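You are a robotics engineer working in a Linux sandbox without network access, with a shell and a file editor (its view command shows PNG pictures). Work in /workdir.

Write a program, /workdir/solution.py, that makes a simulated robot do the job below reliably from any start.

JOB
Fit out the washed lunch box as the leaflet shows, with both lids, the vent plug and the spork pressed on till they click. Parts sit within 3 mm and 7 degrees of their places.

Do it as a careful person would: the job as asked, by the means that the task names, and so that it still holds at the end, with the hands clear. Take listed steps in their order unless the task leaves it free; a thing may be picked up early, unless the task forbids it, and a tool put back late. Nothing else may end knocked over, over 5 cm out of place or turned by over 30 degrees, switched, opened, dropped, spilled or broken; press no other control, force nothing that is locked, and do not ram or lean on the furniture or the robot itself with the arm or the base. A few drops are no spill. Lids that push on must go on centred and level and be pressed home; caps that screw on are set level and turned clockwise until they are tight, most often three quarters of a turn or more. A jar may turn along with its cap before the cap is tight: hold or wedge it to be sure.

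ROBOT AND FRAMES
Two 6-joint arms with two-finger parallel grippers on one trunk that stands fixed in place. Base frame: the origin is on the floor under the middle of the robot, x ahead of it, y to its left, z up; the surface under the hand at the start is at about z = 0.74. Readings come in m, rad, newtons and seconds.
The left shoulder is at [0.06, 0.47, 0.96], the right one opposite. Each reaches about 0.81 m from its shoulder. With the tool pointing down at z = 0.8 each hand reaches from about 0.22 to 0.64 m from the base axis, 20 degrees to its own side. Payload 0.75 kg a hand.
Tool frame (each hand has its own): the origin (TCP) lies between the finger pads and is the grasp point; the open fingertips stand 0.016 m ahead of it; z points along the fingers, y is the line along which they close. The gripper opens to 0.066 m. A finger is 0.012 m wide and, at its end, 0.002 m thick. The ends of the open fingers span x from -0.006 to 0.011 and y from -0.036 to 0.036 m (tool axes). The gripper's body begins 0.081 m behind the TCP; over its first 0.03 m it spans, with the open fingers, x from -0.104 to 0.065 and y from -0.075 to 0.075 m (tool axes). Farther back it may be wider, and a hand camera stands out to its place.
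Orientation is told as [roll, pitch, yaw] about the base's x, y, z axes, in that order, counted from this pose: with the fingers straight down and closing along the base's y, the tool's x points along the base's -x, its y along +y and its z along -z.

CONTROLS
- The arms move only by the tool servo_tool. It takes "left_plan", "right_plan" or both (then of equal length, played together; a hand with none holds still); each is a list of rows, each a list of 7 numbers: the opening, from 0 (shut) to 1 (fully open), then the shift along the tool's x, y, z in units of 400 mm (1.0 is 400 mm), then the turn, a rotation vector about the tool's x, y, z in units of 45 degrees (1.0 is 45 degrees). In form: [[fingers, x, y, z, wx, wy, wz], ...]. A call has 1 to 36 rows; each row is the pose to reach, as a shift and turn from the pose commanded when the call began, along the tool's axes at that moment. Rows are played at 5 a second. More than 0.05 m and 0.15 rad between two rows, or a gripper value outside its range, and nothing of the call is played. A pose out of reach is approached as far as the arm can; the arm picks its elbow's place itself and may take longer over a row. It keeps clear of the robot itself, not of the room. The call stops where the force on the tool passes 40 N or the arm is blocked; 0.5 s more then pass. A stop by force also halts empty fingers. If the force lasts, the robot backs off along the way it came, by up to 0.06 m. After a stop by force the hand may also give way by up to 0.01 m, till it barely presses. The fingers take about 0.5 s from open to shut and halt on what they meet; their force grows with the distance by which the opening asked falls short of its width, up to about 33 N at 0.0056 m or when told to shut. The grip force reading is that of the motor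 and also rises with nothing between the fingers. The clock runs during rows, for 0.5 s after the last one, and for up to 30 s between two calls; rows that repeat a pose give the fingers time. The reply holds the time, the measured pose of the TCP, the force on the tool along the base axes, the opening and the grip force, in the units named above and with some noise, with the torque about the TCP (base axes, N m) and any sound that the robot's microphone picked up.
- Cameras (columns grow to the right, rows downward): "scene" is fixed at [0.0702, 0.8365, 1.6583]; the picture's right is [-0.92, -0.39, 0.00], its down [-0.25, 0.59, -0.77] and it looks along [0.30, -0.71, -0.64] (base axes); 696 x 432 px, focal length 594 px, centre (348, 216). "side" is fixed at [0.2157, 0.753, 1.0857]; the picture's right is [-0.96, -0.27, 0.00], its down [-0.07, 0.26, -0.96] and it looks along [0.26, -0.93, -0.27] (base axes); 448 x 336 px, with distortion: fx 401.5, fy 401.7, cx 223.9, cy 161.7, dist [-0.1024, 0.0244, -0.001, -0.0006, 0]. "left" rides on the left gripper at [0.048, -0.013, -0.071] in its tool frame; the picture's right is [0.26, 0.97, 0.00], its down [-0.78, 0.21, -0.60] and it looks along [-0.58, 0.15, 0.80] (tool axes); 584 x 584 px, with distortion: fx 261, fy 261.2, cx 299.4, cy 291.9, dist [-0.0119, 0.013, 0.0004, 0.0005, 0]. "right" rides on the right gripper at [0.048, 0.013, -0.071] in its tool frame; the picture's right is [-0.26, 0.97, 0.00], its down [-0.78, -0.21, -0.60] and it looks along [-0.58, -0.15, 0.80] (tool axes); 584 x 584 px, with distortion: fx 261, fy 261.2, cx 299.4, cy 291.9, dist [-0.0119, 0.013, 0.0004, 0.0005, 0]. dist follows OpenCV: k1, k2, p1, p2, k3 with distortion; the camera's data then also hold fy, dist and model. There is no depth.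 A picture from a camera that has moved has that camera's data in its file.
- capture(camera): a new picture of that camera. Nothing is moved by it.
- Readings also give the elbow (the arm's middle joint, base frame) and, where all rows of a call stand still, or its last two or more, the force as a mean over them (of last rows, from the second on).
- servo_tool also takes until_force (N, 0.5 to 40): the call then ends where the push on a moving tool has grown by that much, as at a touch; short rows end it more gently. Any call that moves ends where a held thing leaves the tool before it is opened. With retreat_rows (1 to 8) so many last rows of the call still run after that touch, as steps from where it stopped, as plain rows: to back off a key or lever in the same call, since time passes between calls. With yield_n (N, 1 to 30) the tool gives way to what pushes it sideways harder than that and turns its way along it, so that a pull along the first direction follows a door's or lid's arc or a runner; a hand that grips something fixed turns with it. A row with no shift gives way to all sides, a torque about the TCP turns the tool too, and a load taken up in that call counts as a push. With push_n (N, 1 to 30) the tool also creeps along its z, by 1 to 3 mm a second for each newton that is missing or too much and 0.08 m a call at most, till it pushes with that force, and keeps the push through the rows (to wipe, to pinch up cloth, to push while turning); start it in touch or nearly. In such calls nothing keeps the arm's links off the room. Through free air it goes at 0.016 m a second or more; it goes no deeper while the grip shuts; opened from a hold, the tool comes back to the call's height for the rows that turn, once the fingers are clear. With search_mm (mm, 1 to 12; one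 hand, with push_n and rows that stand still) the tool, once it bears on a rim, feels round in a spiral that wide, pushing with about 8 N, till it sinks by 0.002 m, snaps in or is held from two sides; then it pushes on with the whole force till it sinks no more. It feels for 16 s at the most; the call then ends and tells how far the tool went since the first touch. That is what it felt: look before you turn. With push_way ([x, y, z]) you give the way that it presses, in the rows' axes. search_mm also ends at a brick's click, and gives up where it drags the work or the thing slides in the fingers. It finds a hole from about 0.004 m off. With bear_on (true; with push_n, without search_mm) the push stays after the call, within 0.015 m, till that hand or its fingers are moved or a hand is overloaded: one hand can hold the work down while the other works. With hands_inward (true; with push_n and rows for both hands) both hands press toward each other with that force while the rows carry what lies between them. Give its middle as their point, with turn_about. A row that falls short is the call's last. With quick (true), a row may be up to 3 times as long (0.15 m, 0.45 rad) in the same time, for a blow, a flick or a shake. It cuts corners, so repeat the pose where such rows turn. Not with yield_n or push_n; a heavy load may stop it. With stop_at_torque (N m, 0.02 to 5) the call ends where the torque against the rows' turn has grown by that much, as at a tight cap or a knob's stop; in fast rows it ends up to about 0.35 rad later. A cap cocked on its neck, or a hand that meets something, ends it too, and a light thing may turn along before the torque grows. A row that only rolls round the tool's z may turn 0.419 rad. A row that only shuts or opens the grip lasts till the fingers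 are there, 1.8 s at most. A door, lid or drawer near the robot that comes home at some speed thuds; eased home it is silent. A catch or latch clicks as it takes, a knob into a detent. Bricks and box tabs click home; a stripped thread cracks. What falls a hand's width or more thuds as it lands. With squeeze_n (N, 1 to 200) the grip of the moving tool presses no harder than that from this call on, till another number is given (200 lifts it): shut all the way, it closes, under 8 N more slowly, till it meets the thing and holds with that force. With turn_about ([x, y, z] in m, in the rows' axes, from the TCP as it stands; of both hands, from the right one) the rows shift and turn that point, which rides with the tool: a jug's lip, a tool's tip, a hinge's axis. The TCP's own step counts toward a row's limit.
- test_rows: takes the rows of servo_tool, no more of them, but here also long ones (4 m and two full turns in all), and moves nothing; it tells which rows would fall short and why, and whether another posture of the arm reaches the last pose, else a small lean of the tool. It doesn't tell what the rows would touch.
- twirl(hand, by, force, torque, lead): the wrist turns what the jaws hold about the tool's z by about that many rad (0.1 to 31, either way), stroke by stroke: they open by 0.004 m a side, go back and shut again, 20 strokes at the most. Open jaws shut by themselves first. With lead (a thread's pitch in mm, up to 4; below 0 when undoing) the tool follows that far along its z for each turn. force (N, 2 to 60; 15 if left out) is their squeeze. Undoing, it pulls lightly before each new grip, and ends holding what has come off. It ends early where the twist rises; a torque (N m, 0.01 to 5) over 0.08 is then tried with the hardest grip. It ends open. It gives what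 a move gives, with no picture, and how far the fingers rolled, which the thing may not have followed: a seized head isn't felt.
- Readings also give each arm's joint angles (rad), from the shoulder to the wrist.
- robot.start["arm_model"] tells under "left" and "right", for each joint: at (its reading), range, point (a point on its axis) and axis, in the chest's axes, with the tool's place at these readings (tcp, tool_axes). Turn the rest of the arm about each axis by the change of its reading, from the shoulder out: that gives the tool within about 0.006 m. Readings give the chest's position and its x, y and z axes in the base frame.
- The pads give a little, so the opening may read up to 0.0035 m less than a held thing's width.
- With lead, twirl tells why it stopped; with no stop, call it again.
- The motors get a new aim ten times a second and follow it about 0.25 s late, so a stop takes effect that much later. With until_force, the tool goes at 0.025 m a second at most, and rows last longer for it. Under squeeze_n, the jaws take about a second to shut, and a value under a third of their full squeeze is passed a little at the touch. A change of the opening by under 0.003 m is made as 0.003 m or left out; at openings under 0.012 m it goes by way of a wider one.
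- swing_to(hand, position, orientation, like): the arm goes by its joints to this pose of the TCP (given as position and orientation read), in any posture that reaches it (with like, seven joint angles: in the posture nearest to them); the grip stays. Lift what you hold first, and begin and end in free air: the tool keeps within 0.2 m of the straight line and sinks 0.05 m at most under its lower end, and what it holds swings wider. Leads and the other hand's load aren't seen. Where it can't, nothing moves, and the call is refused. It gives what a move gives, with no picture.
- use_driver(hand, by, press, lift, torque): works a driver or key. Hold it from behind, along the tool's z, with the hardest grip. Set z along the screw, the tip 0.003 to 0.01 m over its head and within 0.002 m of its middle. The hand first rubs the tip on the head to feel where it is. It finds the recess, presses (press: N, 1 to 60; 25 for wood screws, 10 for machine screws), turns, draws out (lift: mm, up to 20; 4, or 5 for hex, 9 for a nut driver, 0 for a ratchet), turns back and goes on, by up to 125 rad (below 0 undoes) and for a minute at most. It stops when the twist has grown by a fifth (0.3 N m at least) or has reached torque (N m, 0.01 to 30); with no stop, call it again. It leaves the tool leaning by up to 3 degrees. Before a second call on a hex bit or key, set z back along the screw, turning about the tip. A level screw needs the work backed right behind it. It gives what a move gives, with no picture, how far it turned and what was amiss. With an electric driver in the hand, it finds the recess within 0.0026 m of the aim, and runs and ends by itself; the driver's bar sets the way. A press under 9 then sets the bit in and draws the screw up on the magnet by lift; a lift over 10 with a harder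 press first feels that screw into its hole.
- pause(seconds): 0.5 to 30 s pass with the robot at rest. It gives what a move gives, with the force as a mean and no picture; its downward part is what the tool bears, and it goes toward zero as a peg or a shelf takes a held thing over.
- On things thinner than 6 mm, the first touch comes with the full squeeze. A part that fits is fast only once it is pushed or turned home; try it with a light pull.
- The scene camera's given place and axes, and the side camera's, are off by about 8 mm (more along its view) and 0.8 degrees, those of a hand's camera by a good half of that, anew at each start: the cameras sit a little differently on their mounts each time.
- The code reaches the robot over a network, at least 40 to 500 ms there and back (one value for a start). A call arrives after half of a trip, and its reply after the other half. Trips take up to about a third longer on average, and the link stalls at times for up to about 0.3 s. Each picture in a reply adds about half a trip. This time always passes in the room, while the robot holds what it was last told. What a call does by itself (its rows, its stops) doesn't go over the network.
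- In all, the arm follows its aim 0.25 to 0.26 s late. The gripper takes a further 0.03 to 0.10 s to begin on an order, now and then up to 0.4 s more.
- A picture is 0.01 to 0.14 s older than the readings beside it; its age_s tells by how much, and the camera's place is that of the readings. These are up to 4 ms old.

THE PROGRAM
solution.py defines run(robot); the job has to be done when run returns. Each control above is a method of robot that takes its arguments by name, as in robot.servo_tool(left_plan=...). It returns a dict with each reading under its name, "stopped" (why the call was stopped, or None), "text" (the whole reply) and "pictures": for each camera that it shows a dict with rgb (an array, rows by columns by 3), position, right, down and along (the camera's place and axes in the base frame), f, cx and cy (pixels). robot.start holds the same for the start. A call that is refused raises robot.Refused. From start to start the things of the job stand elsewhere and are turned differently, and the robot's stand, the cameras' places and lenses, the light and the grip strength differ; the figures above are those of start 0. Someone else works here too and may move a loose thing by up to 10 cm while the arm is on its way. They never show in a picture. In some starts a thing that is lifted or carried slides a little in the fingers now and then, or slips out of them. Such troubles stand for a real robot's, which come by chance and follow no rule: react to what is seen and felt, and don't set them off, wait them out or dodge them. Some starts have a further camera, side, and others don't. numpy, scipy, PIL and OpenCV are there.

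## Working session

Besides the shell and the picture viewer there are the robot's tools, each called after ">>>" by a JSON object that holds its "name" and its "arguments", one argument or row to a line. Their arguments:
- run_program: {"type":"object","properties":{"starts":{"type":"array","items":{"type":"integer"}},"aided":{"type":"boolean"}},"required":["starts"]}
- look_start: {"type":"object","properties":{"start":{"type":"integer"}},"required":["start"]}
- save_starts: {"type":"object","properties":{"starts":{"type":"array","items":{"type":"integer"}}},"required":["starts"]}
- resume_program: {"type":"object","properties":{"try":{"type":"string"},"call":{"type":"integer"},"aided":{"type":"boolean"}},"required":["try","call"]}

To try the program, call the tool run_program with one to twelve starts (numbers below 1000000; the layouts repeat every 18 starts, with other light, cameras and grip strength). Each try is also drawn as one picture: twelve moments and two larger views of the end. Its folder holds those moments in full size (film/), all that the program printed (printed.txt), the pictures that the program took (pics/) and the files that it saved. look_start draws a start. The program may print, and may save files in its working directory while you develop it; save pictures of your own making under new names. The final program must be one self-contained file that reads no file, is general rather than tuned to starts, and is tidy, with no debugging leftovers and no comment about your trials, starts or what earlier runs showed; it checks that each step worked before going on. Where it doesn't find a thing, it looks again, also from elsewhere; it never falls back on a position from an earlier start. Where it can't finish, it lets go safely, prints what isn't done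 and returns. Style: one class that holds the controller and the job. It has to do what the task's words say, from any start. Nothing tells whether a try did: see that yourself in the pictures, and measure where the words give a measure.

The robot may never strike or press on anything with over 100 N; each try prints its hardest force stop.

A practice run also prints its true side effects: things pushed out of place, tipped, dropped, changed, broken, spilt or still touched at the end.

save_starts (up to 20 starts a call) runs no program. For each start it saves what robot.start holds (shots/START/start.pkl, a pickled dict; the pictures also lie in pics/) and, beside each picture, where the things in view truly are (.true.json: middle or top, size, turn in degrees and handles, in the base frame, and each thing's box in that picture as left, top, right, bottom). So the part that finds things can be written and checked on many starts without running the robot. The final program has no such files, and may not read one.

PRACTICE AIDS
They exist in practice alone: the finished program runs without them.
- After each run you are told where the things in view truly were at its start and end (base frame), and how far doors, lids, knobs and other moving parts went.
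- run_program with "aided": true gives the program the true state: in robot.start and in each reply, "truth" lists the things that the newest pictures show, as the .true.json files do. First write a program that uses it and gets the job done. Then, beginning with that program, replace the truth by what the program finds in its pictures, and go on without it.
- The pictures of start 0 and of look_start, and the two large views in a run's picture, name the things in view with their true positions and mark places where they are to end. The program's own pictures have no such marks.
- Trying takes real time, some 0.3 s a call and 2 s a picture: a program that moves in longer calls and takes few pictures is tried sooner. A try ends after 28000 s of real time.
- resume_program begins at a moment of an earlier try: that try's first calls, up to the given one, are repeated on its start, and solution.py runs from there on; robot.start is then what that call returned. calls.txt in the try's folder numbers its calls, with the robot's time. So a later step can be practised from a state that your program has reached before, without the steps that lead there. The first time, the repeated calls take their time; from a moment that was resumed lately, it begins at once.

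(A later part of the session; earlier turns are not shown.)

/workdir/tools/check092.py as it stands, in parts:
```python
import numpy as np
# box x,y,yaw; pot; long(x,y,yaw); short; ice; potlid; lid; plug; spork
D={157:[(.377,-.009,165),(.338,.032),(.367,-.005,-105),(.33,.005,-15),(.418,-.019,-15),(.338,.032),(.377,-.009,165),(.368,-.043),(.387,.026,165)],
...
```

View /workdir/runs/092_start161/film.png

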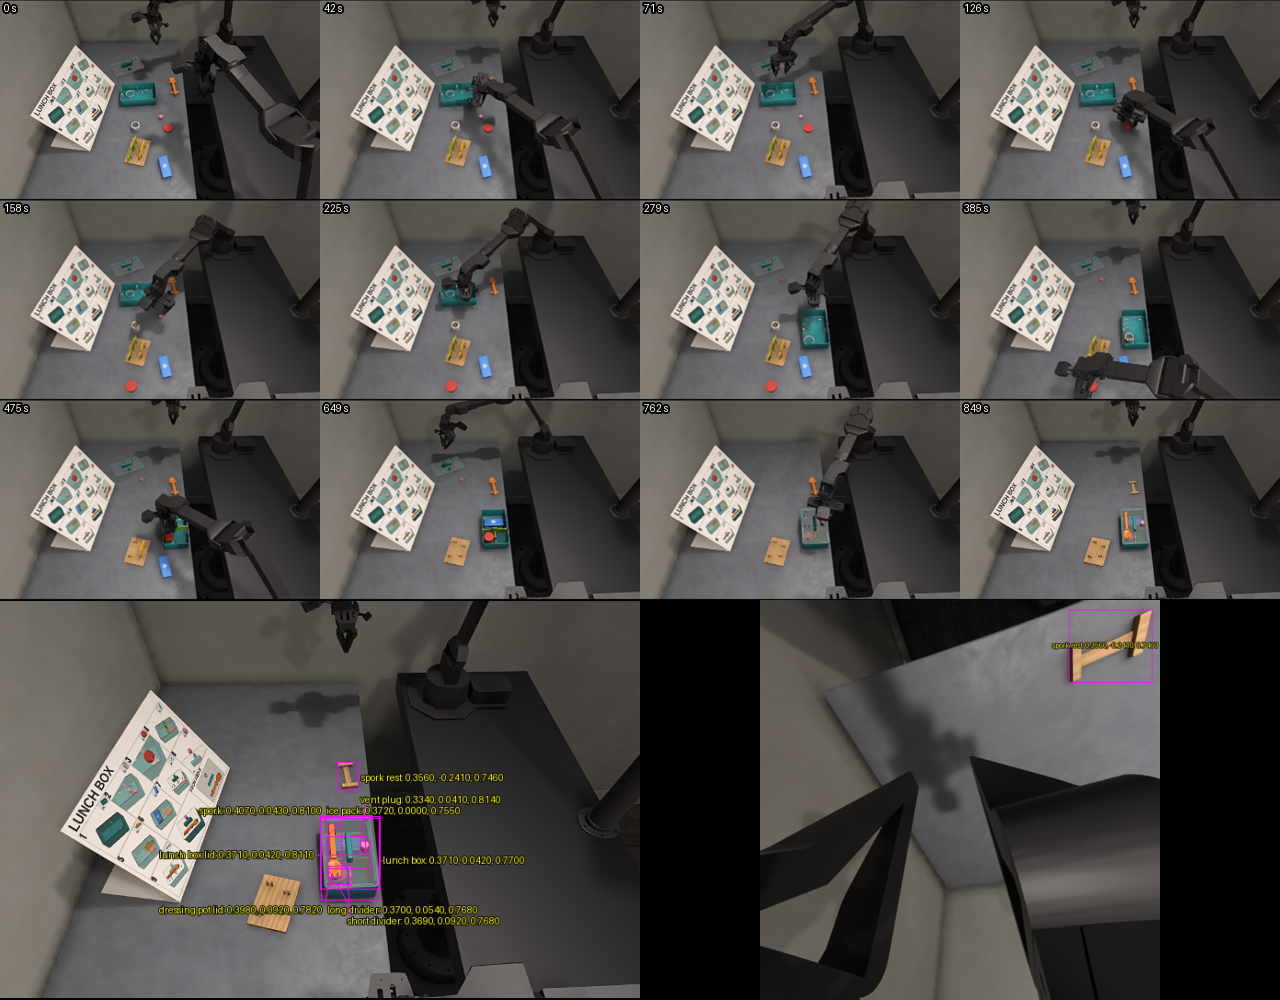

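>>> {"name": "run_program", "arguments": {
  "starts": [169,170,171,172,173,174,175,176,177,178,179,180]
}}

```text
start 169: the program ran to its end; ended at 912 s after 651 calls; force stops 0; side effects: none; picture: runs/093_start169/film.png
truly, at the start (base frame, m): lunch box middle [0.449, -0.064, 0.77], turned -154.0 degrees; dressing pot middle [0.414, 0.33, 0.76], turned -147.0 degrees; long divider middle [0.622, 0.126, 0.774], turned -82.0 degrees; short divider middle [0.582, 0.121, 0.774], turned -82.0 degrees; ice pack middle [0.383, 0.158, 0.751], turned -148.0 degrees; dressing pot lid middle [0.605, 0.001, 0.746], turned -23.0 degrees; lunch box lid middle [0.537, -0.305, 0.757], turned -38.0 degrees; vent plug middle [0.401, 0.074, 0.75], turned -95.0 degrees; spork middle [0.343, -0.31, 0.757], turned -95.0 degrees; juice jug middle [0.37, 0.557, 0.774], turned -90.0 degrees; juicer motor base middle [0.48, 0.775, 0.779], turned -90.0 degrees; dust cover middle [0.545, 0.575, 0.778], turned -90.0 degrees; spork rest middle [0.343, -0.305, 0.746], turned -95.0 degrees; drive spindle middle [0.365, 0.93, 0.788], turned -90.0 degrees; spindle holder middle [0.365, 0.93, 0.75], turned -90.0 degrees
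truly, at the end (base frame, m): lunch box middle [0.335, -0.014, 0.77], turned 90.0 degrees; dressing pot middle [0.364, 0.035, 0.764], turned 59.0 degrees; long divider middle [0.336, -0.003, 0.768], turned 180.0 degrees; short divider middle [0.336, 0.036, 0.768], turned -90.0 degrees; ice pack middle [0.335, -0.055, 0.755], turned 90.0 degrees; dressing pot lid middle [0.364, 0.035, 0.782], turned -9.0 degrees; lunch box lid middle [0.335, -0.014, 0.811], turned 90.0 degrees; vent plug middle [0.299, -0.013, 0.814], turned -135.0 degrees; spork middle [0.371, -0.014, 0.81], turned 90.0 degrees; juice jug middle [0.37, 0.557, 0.774], turned -90.0 degrees; dust cover middle [0.545, 0.575, 0.778], turned -90.0 degrees; spork rest middle [0.343, -0.305, 0.746], turned -95.0 degrees; juicer motor base middle [0.48, 0.775, 0.779], turned -90.0 degrees
The lunch box is fitted out.

start 170: the program ran to its end; ended at 993 s after 624 calls; force stops 0; side effects: none; picture: runs/093_start170/film.png
truly, at the start (base frame, m): lunch box middle [0.496, -0.088, 0.77], turned -91.0 degrees; dressing pot middle [0.547, 0.23, 0.76], turned -55.0 degrees; long divider middle [0.627, 0.089, 0.774], turned -101.0 degrees; short divider middle [0.586, 0.097, 0.774], turned -101.0 degrees; ice pack middle [0.36, 0.187, 0.751], turned 155.0 degrees; dressing pot lid middle [0.356, -0.1, 0.746], turned -95.0 degrees; lunch box lid middle [0.568, -0.355, 0.757], turned 84.0 degrees; vent plug middle [0.386, 0.026, 0.75], turned -163.0 degrees; spork middle [0.333, -0.221, 0.757], turned -104.0 degrees; spork rest middle [0.334, -0.216, 0.746], turned -104.0 degrees; peg rack middle [0.608, 0.093, 0.755], turned -101.0 degrees
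truly, at the end (base frame, m): lunch box middle [0.373, 0.023, 0.77], turned -165.0 degrees; dressing pot middle [0.318, 0.039, 0.764], turned -102.0 degrees; long divider middle [0.362, 0.02, 0.768], turned -75.0 degrees; short divider middle [0.325, 0.01, 0.768], turned 15.0 degrees; ice pack middle [0.414, 0.034, 0.755], turned -165.0 degrees; dressing pot lid middle [0.318, 0.039, 0.782], turned -69.0 degrees; lunch box lid middle [0.373, 0.023, 0.811], turned -165.0 degrees; vent plug middle [0.383, -0.011, 0.815], turned 165.0 degrees; spork middle [0.364, 0.058, 0.81], turned -165.0 degrees; juice jug middle [0.37, 0.506, 0.774], turned -90.0 degrees; dust cover middle [0.545, 0.525, 0.778], turned -90.0 degrees; spork rest middle [0.334, -0.216, 0.746], turned -104.0 degrees
The lunch box is fitted out.

start 171: the program ran to its end; ended at 982 s after 567 calls; force stops 0; side effects: none; picture: runs/093_start171/film.png
truly, at the start (base frame, m): lunch box middle [0.534, -0.117, 0.77], turned 108.0 degrees; dressing pot middle [0.287, 0.053, 0.76], turned -167.0 degrees; long divider middle [0.561, 0.163, 0.774], turned -100.0 degrees; short divider middle [0.521, 0.17, 0.774], turned -100.0 degrees; ice pack middle [0.437, 0.318, 0.751], turned 79.0 degrees; dressing pot lid middle [0.438, 0.069, 0.746], turned 35.0 degrees; lunch box lid middle [0.505, -0.392, 0.757], turned -172.0 degrees; vent plug middle [0.348, 0.009, 0.75], turned -65.0 degrees; spork middle [0.342, -0.241, 0.757], turned -93.0 degrees; spork rest middle [0.342, -0.236, 0.746], turned -93.0 degrees; peg rack middle [0.543, 0.166, 0.755], turned -100.0 degrees
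truly, at the end (base frame, m): lunch box middle [0.325, 0.018, 0.77], turned 90.0 degrees; dressing pot middle [0.354, 0.068, 0.764], turned -83.0 degrees; long divider middle [0.325, 0.03, 0.768], turned 180.0 degrees; short divider middle [0.325, 0.068, 0.768], turned -90.0 degrees; ice pack middle [0.325, -0.024, 0.755], turned 90.0 degrees; dressing pot lid middle [0.354, 0.068, 0.782], turned 45.0 degrees; lunch box lid middle [0.325, 0.018, 0.811], turned 90.0 degrees; vent plug middle [0.289, 0.019, 0.814], turned -108.0 degrees; spork middle [0.361, 0.018, 0.81], turned 90.0 degrees; juice jug middle [0.37, 0.556, 0.774], turned -90.0 degrees; dust cover middle [0.545, 0.575, 0.778], turned -90.0 degrees; spork rest middle [0.342, -0.236, 0.746], turned -93.0 degrees; peg rack middle [0.542, 0.166, 0.755], turned -100.0 degrees
The lunch box is fitted out.

start 172: the program ran to its end; ended at 908 s after 693 calls; force stops 0; side effects: none; picture: runs/093_start172/film.png
truly, at the start (base frame, m): lunch box middle [0.509, -0.091, 0.77], turned -179.0 degrees; dressing pot middle [0.318, 0.125, 0.76], turned 62.0 degrees; long divider middle [0.577, 0.12, 0.774], turned -104.0 degrees; short divider middle [0.537, 0.129, 0.774], turned -104.0 degrees; ice pack middle [0.428, 0.322, 0.751], turned 163.0 degrees; dressing pot lid middle [0.329, 0.021, 0.746], turned -21.0 degrees; lunch box lid middle [0.481, -0.3, 0.757], turned -88.0 degrees; vent plug middle [0.36, -0.051, 0.75], turned -153.0 degrees; spork middle [0.326, -0.249, 0.757], turned -78.0 degrees; spork rest middle [0.325, -0.244, 0.746], turned -78.0 degrees; peg rack middle [0.559, 0.124, 0.755], turned -104.0 degrees
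truly, at the end (base frame, m): lunch box middle [0.372, 0.018, 0.77], turned -153.0 degrees; dressing pot middle [0.315, 0.021, 0.764], turned 59.0 degrees; long divider middle [0.362, 0.013, 0.768], turned -62.0 degrees; short divider middle [0.327, -0.005, 0.768], turned -153.0 degrees; ice pack middle [0.409, 0.037, 0.755], turned -153.0 degrees; dressing pot lid middle [0.315, 0.021, 0.782], turned -21.0 degrees; lunch box lid middle [0.372, 0.018, 0.811], turned -153.0 degrees; vent plug middle [0.388, -0.014, 0.814], turned 138.0 degrees; spork middle [0.355, 0.05, 0.81], turned -152.0 degrees; juice jug middle [0.37, 0.556, 0.774], turned -90.0 degrees; dust cover middle [0.545, 0.575, 0.778], turned -90.0 degrees; spork rest middle [0.325, -0.244, 0.746], turned -78.0 degrees; juicer motor base middle [0.48, 0.775, 0.779], turned -90.0 degrees
The lunch box is fitted out.

start 173: the program ran to its end; ended at 714 s after 551 calls; force stops 0; side effects: none; picture: runs/093_start173/film.png
truly, at the start (base frame, m): lunch box middle [0.454, -0.072, 0.77], turned -86.0 degrees; dressing pot middle [0.332, -0.114, 0.76], turned 94.0 degrees; long divider middle [0.587, 0.124, 0.774], turned -93.0 degrees; short divider middle [0.546, 0.127, 0.774], turned -93.0 degrees; ice pack middle [0.469, 0.274, 0.751], turned 145.0 degrees; dressing pot lid middle [0.303, -0.017, 0.746], turned 175.0 degrees; lunch box lid middle [0.519, -0.356, 0.757], turned 103.0 degrees; vent plug middle [0.484, -0.201, 0.75], turned -23.0 degrees; spork middle [0.351, -0.24, 0.757], turned -94.0 degrees; peg rack middle [0.568, 0.125, 0.755], turned -93.0 degrees; spork rest middle [0.352, -0.235, 0.746], turned -94.0 degrees
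truly, at the end (base frame, m): lunch box middle [0.322, 0.034, 0.77], turned -89.0 degrees; dressing pot middle [0.294, -0.016, 0.764], turned 50.0 degrees; long divider middle [0.322, 0.023, 0.768], turned 1.0 degrees; short divider middle [0.323, -0.016, 0.768], turned -89.0 degrees; ice pack middle [0.322, 0.075, 0.755], turned 91.0 degrees; dressing pot lid middle [0.294, -0.016, 0.782], turned -124.0 degrees; lunch box lid middle [0.322, 0.034, 0.811], turned -89.0 degrees; vent plug middle [0.358, 0.035, 0.814], turned 38.0 degrees; spork middle [0.286, 0.033, 0.81], turned -89.0 degrees; juice jug middle [0.37, 0.556, 0.774], turned -90.0 degrees; dust cover middle [0.545, 0.575, 0.778], turned -90.0 degrees; spork rest middle [0.352, -0.235, 0.746], turned -94.0 degrees; juicer motor base middle [0.48, 0.775, 0.779], turned -90.0 degrees
The lunch box is fitted out.

start 174: the program ran to its end; ended at 615 s after 450 calls; force stops 0; side effects: none; picture: runs/093_start174/film.png
truly, at the start (base frame, m): lunch box middle [0.422, -0.107, 0.77], turned 175.0 degrees; dressing pot middle [0.558, 0.024, 0.76], turned 113.0 degrees; long divider middle [0.456, 0.06, 0.774], turned -90.0 degrees; short divider middle [0.415, 0.06, 0.774], turned -90.0 degrees; ice pack middle [0.475, 0.194, 0.751], turned -23.0 degrees; dressing pot lid middle [0.336, 0.211, 0.746], turned -113.0 degrees; lunch box lid middle [0.627, -0.385, 0.757], turned 146.0 degrees; vent plug middle [0.308, -0.269, 0.75], turned -107.0 degrees; spork middle [0.414, -0.262, 0.757], turned -67.0 degrees; peg rack middle [0.437, 0.06, 0.755], turned -90.0 degrees; spork rest middle [0.412, -0.257, 0.746], turned -67.0 degrees
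truly, at the end (base frame, m): lunch box middle [0.321, 0.034, 0.77], turned -91.0 degrees; dressing pot middle [0.291, -0.014, 0.764], turned 8.0 degrees; long divider middle [0.321, 0.024, 0.768], turned -1.0 degrees; short divider middle [0.32, -0.015, 0.768], turned -92.0 degrees; ice pack middle [0.322, 0.076, 0.755], turned 89.0 degrees; dressing pot lid middle [0.291, -0.014, 0.782], turned -72.0 degrees; lunch box lid middle [0.321, 0.034, 0.811], turned -91.0 degrees; vent plug middle [0.357, 0.033, 0.814], turned -78.0 degrees; spork middle [0.285, 0.035, 0.81], turned -91.0 degrees; spork rest middle [0.412, -0.257, 0.746], turned -67.0 degrees
The lunch box is fitted out.

start 175: the program ran to its end; ended at 760 s after 608 calls; force stops 0; side effects: none; picture: runs/093_start175/film.png
truly, at the start (base frame, m): lunch box middle [0.527, -0.129, 0.77], turned -85.0 degrees; dressing pot middle [0.307, -0.156, 0.76], turned 178.0 degrees; long divider middle [0.451, 0.134, 0.774], turned -71.0 degrees; short divider middle [0.412, 0.12, 0.774], turned -71.0 degrees; ice pack middle [0.364, -0.024, 0.751], turned -110.0 degrees; dressing pot lid middle [0.606, 0.048, 0.746], turned -38.0 degrees; lunch box lid middle [0.638, -0.382, 0.757], turned 9.0 degrees; vent plug middle [0.339, -0.102, 0.75], turned -150.0 degrees; spork middle [0.408, -0.198, 0.757], turned -93.0 degrees; peg rack middle [0.433, 0.128, 0.755], turned -71.0 degrees; spork rest middle [0.408, -0.193, 0.746], turned -93.0 degrees
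truly, at the end (base frame, m): lunch box middle [0.364, -0.03, 0.77], turned -180.0 degrees; dressing pot middle [0.315, -0.001, 0.764], turned -152.0 degrees; long divider middle [0.354, -0.03, 0.768], turned -90.0 degrees; short divider middle [0.314, -0.03, 0.768], turned 0.0 degrees; ice pack middle [0.406, -0.029, 0.755], turned 0.0 degrees; dressing pot lid middle [0.315, -0.001, 0.782], turned -115.0 degrees; lunch box lid middle [0.364, -0.03, 0.811], turned -180.0 degrees; vent plug middle [0.365, -0.065, 0.814], turned -86.0 degrees; spork middle [0.364, 0.006, 0.81], turned -180.0 degrees; juice jug middle [0.37, 0.556, 0.774], turned -90.0 degrees; dust cover middle [0.545, 0.575, 0.778], turned -90.0 degrees; spork rest middle [0.408, -0.193, 0.746], turned -93.0 degrees; peg rack middle [0.434, 0.128, 0.755], turned -71.0 degrees
The lunch box is fitted out.

start 176: the program ran to its end; ended at 571 s after 444 calls; force stops 0; side effects: none; picture: runs/093_start176/film.png
truly, at the start (base frame, m): lunch box middle [0.462, -0.1, 0.77], turned -16.0 degrees; dressing pot middle [0.478, 0.089, 0.76], turned 50.0 degrees; long divider middle [0.605, 0.164, 0.774], turned -79.0 degrees; short divider middle [0.565, 0.156, 0.774], turned -79.0 degrees; ice pack middle [0.401, 0.184, 0.751], turned -96.0 degrees; dressing pot lid middle [0.439, 0.275, 0.746], turned -173.0 degrees; lunch box lid middle [0.544, -0.324, 0.757], turned 38.0 degrees; vent plug middle [0.343, -0.406, 0.75], turned -113.0 degrees; spork middle [0.378, -0.29, 0.757], turned -107.0 degrees; spork rest middle [0.379, -0.285, 0.746], turned -107.0 degrees; peg rack middle [0.587, 0.16, 0.755], turned -79.0 degrees
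truly, at the end (base frame, m): lunch box middle [0.326, 0.029, 0.77], turned 91.0 degrees; dressing pot middle [0.355, 0.078, 0.764], turned 86.0 degrees; long divider middle [0.326, 0.04, 0.768], turned -179.0 degrees; short divider middle [0.325, 0.079, 0.768], turned -89.0 degrees; ice pack middle [0.327, -0.013, 0.755], turned -89.0 degrees; dressing pot lid middle [0.355, 0.078, 0.782], turned -156.0 degrees; lunch box lid middle [0.326, 0.029, 0.811], turned 91.0 degrees; vent plug middle [0.29, 0.028, 0.814], turned -37.0 degrees; spork middle [0.362, 0.03, 0.81], turned 91.0 degrees; juice jug middle [0.37, 0.556, 0.774], turned -90.0 degrees; dust cover middle [0.545, 0.575, 0.778], turned -90.0 degrees; spork rest middle [0.379, -0.285, 0.746], turned -107.0 degrees; juicer motor base middle [0.48, 0.775, 0.779], turned -90.0 degrees
The lunch box is fitted out.

start 177: the program ran to its end; ended at 830 s after 545 calls; force stops 0; side effects: none; picture: runs/093_start177/film.png
truly, at the start (base frame, m): lunch box middle [0.409, -0.071, 0.77], turned 153.0 degrees; dressing pot middle [0.335, 0.323, 0.76], turned 24.0 degrees; long divider middle [0.545, 0.168, 0.774], turned -65.0 degrees; short divider middle [0.507, 0.151, 0.774], turned -65.0 degrees; ice pack middle [0.297, 0.123, 0.751], turned 9.0 degrees; dressing pot lid middle [0.391, 0.14, 0.746], turned -150.0 degrees; lunch box lid middle [0.475, -0.352, 0.757], turned 96.0 degrees; vent plug middle [0.611, -0.098, 0.75], turned -93.0 degrees; spork middle [0.299, -0.267, 0.757], turned -92.0 degrees; spork rest middle [0.299, -0.262, 0.746], turned -92.0 degrees; peg rack middle [0.527, 0.16, 0.755], turned -65.0 degrees
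truly, at the end (base frame, m): lunch box middle [0.375, -0.017, 0.77], turned -163.0 degrees; dressing pot middle [0.319, -0.003, 0.764], turned -29.0 degrees; long divider middle [0.364, -0.019, 0.768], turned -73.0 degrees; short divider middle [0.328, -0.031, 0.768], turned 17.0 degrees; ice pack middle [0.415, -0.004, 0.755], turned 17.0 degrees; dressing pot lid middle [0.319, -0.003, 0.782], turned 174.0 degrees; lunch box lid middle [0.375, -0.017, 0.811], turned -163.0 degrees; vent plug middle [0.385, -0.051, 0.815], turned -92.0 degrees; spork middle [0.364, 0.018, 0.81], turned -163.0 degrees; juice jug middle [0.37, 0.556, 0.774], turned -90.0 degrees; dust cover middle [0.545, 0.575, 0.778], turned -90.0 degrees; spork rest middle [0.299, -0.262, 0.746], turned -92.0 degrees; juicer motor base middle [0.48, 0.775, 0.779], turned -90.0 degrees; peg rack middle [0.529, 0.16, 0.755], turned -66.0 degrees
The lunch box is fitted out.

start 178: the program ran to its end; ended at 789 s after 629 calls; force stops 0; side effects: none; picture: runs/093_start178/film.png
truly, at the start (base frame, m): lunch box middle [0.534, -0.067, 0.77], turned 154.0 degrees; dressing pot middle [0.407, 0.131, 0.76], turned 169.0 degrees; long divider middle [0.576, 0.122, 0.774], turned -92.0 degrees; short divider middle [0.535, 0.124, 0.774], turned -92.0 degrees; ice pack middle [0.497, 0.307, 0.751], turned 86.0 degrees; dressing pot lid middle [0.365, 0.016, 0.746], turned -19.0 degrees; lunch box lid middle [0.628, -0.362, 0.757], turned -172.0 degrees; vent plug middle [0.561, -0.209, 0.75], turned -180.0 degrees; spork middle [0.337, -0.176, 0.757], turned -104.0 degrees; spork rest middle [0.338, -0.171, 0.746], turned -104.0 degrees; peg rack middle [0.557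, 0.123, 0.755], turned -92.0 degrees
truly, at the end (base frame, m): lunch box middle [0.32, 0.04, 0.77], turned -90.0 degrees; dressing pot middle [0.291, -0.01, 0.764], turned -154.0 degrees; long divider middle [0.319, 0.029, 0.768], turned 0.0 degrees; short divider middle [0.32, -0.01, 0.768], turned -90.0 degrees; ice pack middle [0.32, 0.081, 0.755], turned 90.0 degrees; dressing pot lid middle [0.291, -0.01, 0.782], turned 36.0 degrees; lunch box lid middle [0.32, 0.04, 0.811], turned -90.0 degrees; vent plug middle [0.356, 0.039, 0.814], turned -118.0 degrees; spork middle [0.284, 0.04, 0.81], turned -91.0 degrees; juice jug middle [0.37, 0.556, 0.774], turned -90.0 degrees; dust cover middle [0.545, 0.575, 0.778], turned -90.0 degrees; spork rest middle [0.338, -0.171, 0.746], turned -104.0 degrees
The lunch box is fitted out.

start 179: the program ran to its end; ended at 967 s after 654 calls; force stops 0; side effects: none; picture: runs/093_start179/film.png
truly, at the start (base frame, m): lunch box middle [0.55, -0.173, 0.77], turned 3.0 degrees; dressing pot middle [0.554, 0.025, 0.76], turned -167.0 degrees; long divider middle [0.558, 0.138, 0.774], turned -104.0 degrees; short divider middle [0.518, 0.148, 0.774], turned -104.0 degrees; ice pack middle [0.418, 0.218, 0.751], turned 13.0 degrees; dressing pot lid middle [0.397, 0.025, 0.746], turned 94.0 degrees; lunch box lid middle [0.636, -0.424, 0.757], turned 27.0 degrees; vent plug middle [0.432, -0.037, 0.75], turned -34.0 degrees; spork middle [0.356, -0.246, 0.757], turned -83.0 degrees; spork rest middle [0.356, -0.242, 0.746], turned -83.0 degrees; peg rack middle [0.539, 0.143, 0.755], turned -104.0 degrees
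truly, at the end (base frame, m): lunch box middle [0.369, 0.047, 0.77], turned 91.0 degrees; dressing pot middle [0.397, 0.096, 0.764], turned -150.0 degrees; long divider middle [0.369, 0.058, 0.768], turned -179.0 degrees; short divider middle [0.368, 0.097, 0.768], turned -90.0 degrees; ice pack middle [0.369, 0.005, 0.755], turned -89.0 degrees; dressing pot lid middle [0.397, 0.096, 0.782], turned -163.0 degrees; lunch box lid middle [0.369, 0.047, 0.811], turned 91.0 degrees; vent plug middle [0.333, 0.046, 0.814], turned 71.0 degrees; spork middle [0.405, 0.047, 0.81], turned 91.0 degrees; juice jug middle [0.42, 0.506, 0.774], turned -90.0 degrees; dust cover middle [0.595, 0.525, 0.778], turned -90.0 degrees; spork rest middle [0.356, -0.241, 0.746], turned -83.0 degrees; juicer motor base middle [0.53, 0.725, 0.779], turned -90.0 degrees
The lunch box is fitted out.

start 180: the program ran to its end; ended at 710 s after 551 calls; force stops 0; side effects: none; picture: runs/093_start180/film.png
truly, at the start (base frame, m): lunch box middle [0.516, -0.016, 0.77], turned 173.0 degrees; dressing pot middle [0.368, 0.209, 0.76], turned 2.0 degrees; long divider middle [0.586, 0.151, 0.774], turned -70.0 degrees; short divider middle [0.547, 0.137, 0.774], turned -70.0 degrees; ice pack middle [0.449, 0.242, 0.751], turned -24.0 degrees; dressing pot lid middle [0.331, 0.022, 0.746], turned 104.0 degrees; lunch box lid middle [0.523, -0.385, 0.757], turned 26.0 degrees; vent plug middle [0.507, -0.121, 0.75], turned -131.0 degrees; spork middle [0.313, -0.211, 0.757], turned -102.0 degrees; spork rest middle [0.314, -0.207, 0.746], turned -102.0 degrees; peg rack middle [0.568, 0.145, 0.755], turned -70.0 degrees
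truly, at the end (base frame, m): lunch box middle [0.329, 0.022, 0.77], turned 91.0 degrees; dressing pot middle [0.357, 0.071, 0.764], turned 50.0 degrees; long divider middle [0.329, 0.033, 0.768], turned -179.0 degrees; short divider middle [0.328, 0.071, 0.768], turned -88.0 degrees; ice pack middle [0.329, -0.02, 0.755], turned 91.0 degrees; dressing pot lid middle [0.357, 0.071, 0.782], turned 90.0 degrees; lunch box lid middle [0.329, 0.022, 0.811], turned 91.0 degrees; vent plug middle [0.292, 0.021, 0.814], turned -81.0 degrees; spork middle [0.364, 0.022, 0.81], turned 91.0 degrees; spork rest middle [0.314, -0.207, 0.746], turned -102.0 degrees
The lunch box is fitted out.
```

```bash
cd /workdir; python - <<'E'
import re
s=open('tools/check092.py').read()
D='''D={169:[(.335,-.014,90),(.364,.035),(.336,-.003,180),(.336,.036,-90),(.335,-.055,90),(.364,.035),(.335,-.014,90),(.299,-.013),(.371,-.014,90)],
170:[(.373,.023,-165),(.318,.039),(.362,.02,-75),(.325,.01,15),(.414,.034,-165),(.318,.039),(.373,.023,-165),(.383,-.011),(.364,.058,-165)],
171:[(.325,.018,90),(.354,.068),(.325,.03,180),(.325,.068,-90),(.325,-.024,90),(.354,.068),(.325,.018,90),(.289,.019),(.361,.018,90)],
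172:[(.372,.018,-153),(.315,.021),(.362,.013,-62),(.327,-.005,-153),(.409,.037,-153),(.315,.021),(.372,.018,-153),(.388,-.014),(.355,.05,-152)],
173:[(.322,.034,-89),(.294,-.016),(.322,.023,1),(.323,-.016,-89),(.322,.075,91),(.294,-.016),(.322,.034,-89),(.358,.035),(.286,.033,-89)],
174:[(.321,.034,-91),(.291,-.014),(.321,.024,-1),(.32,-.015,-92),(.322,.076,89),(.291,-.014),(.321,.034,-91),(.357,.033),(.285,.035,-91)],
175:[(.364,-.03,-180),(.315,-.001),(.354,-.03,-90),(.314,-.03,0),(.406,-.029,0),(.315,-.001),(.364,-.03,-180),(.365,-.065),(.364,.006,-180)],
176:[(.326,.029,91),(.355,.078),(.326,.04,-179),(.325,.079,-89),(.327,-.013,-89),(.355,.078),(.326,.029,91),(.29,.028),(.362,.03,91)],
177:[(.375,-.017,-163),(.319,-.003),(.364,-.019,-73),(.328,-.031,17),(.415,-.004,17),(.319,-.003),(.375,-.017,-163),(.385,-.051),(.364,.018,-163)],
178:[(.32,.04,-90),(.291,-.01),(.319,.029,0),(.32,-.01,-90),(.32,.081,90),(.291,-.01),(.32,.04,-90),(.356,.039),(.284,.04,-91)],
179:[(.369,.047,91),(.397,.096),(.369,.058,-179),(.368,.097,-90),(.369,.005,-89),(.397,.096),(.369,.047,91),(.333,.046),(.405,.047,91)],
180:[(.329,.022,91),(.357,.071),(.329,.033,-179),(.328,.071,-88),(.329,-.02,91),(.357,.071),(.329,.022,91),(.292,.021),(.364,.022,91)]}
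'''
exec("import numpy as np\n"+D+s[s.index("N=["):])
E
cmp solution.py runs/093_start180/solution.py && cmp solution.py runs/092_start157/solution.py && echo same file; cat runs/09[23]_start*/printed.txt | sort | uniq -c
```

```text
169  pot 0.0/0  long 1.0/0  short 1.0/0  ice 2.0/0  potlid 0.0/0  lid 0.0/0  plug 1.0/0  spork 0.0/0
170  pot 0.7/0  long 0.4/0  short 0.3/0  ice 0.6/0  potlid 0.7/0  lid 0.0/0  plug 1.0/0  spork 0.4/0
171  pot 1.0/0  long 1.0/0  short 0.0/0  ice 1.0/0  potlid 1.0/0  lid 0.0/0  plug 1.0/0  spork 0.0/0
172  pot 0.6/0  long 0.2/1  short 0.5/0  ice 1.4/0  potlid 0.6/0  lid 0.0/0  plug 0.4/0  spork 0.7/1
173  pot 0.5/0  long 0.2/0  short 0.1/0  ice 2.1/0  potlid 0.5/0  lid 0.0/0  plug 0.4/0  spork 0.4/0
174  pot 0.5/0  long 1.0/0  short 1.0/-1  ice 1.0/0  potlid 0.5/0  lid 0.0/0  plug 0.4/0  spork 0.4/0
175  pot 0.0/0  long 1.0/0  short 0.0/0  ice 1.4/0  potlid 0.0/0  lid 0.0/0  plug 1.4/0  spork 0.0/0
176  pot 1.0/0  long 0.2/0  short 0.1/0  ice 1.0/0  potlid 1.0/0  lid 0.0/0  plug 0.4/0  spork 0.4/0
177  pot 0.9/0  long 1.3/0  short 1.0/0  ice 1.2/0  potlid 0.9/0  lid 0.0/0  plug 0.7/0  spork 0.7/0
178  pot 1.0/0  long 1.0/0  short 0.0/0  ice 2.0/0  potlid 1.0/0  lid 0.0/0  plug 1.0/0  spork 0.0/-1
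179  pot 0.5/0  long 0.2/0  short 0.1/-1  ice 1.2/0  potlid 0.5/0  lid 0.0/0  plug 0.4/0  spork 0.6/0
180  pot 0.5/0  long 0.2/0  short 1.0/1  ice 1.2/0  potlid 0.5/0  lid 0.0/0  plug 1.1/0  spork 1.2/0
same file
      1 Setback: the box slipped out of the fingers
      1 Setback: the lid does not lie as expected
      1 Setback: the lid slipped out of the fingers
      1 Setback: the plug does not lie as expected
     24 The lunch box is fitted out.
```

View /workdir/runs/093_start172/film.png

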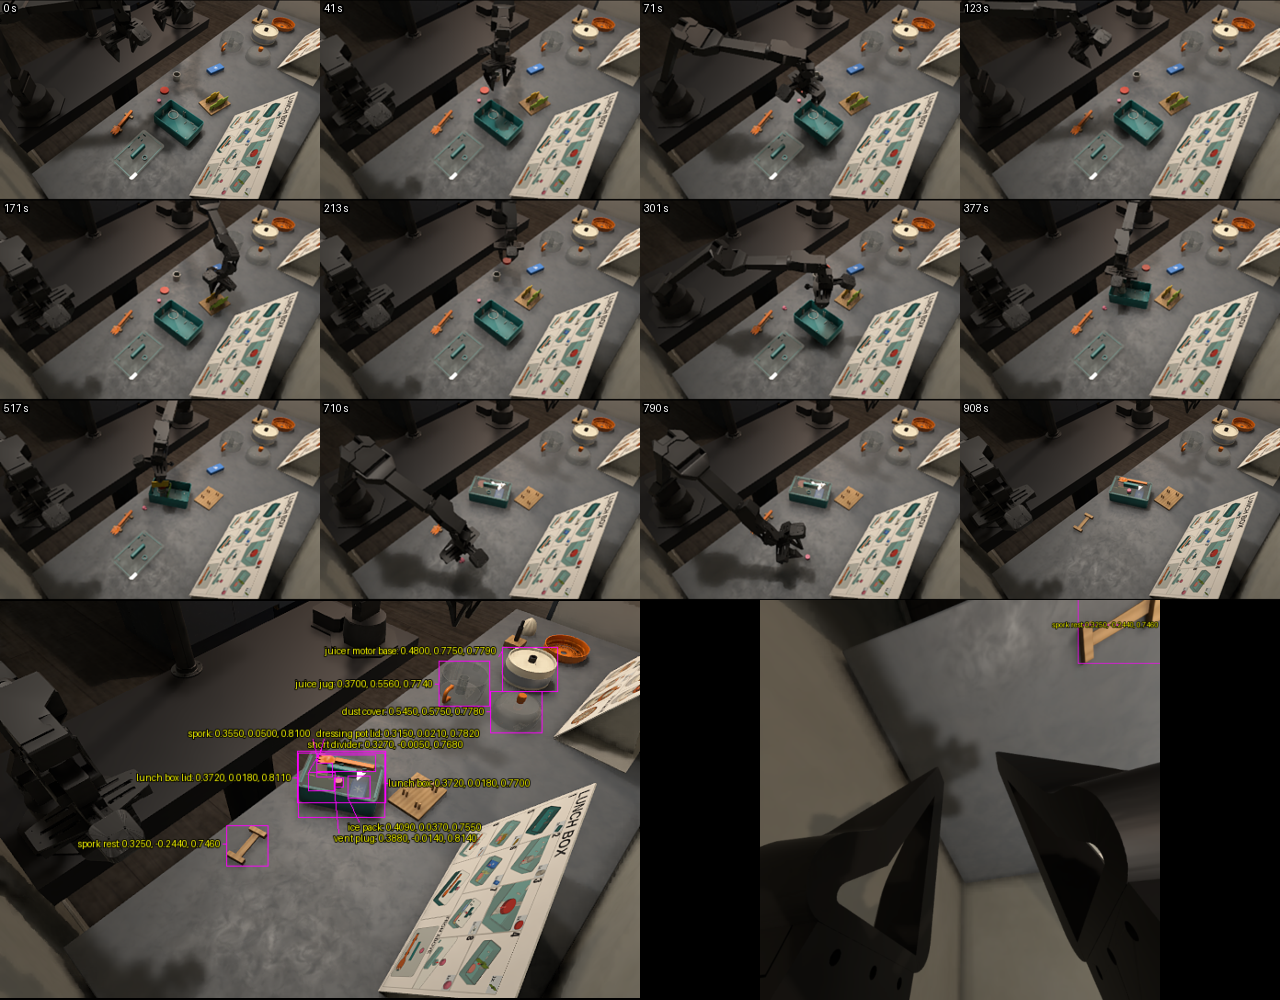

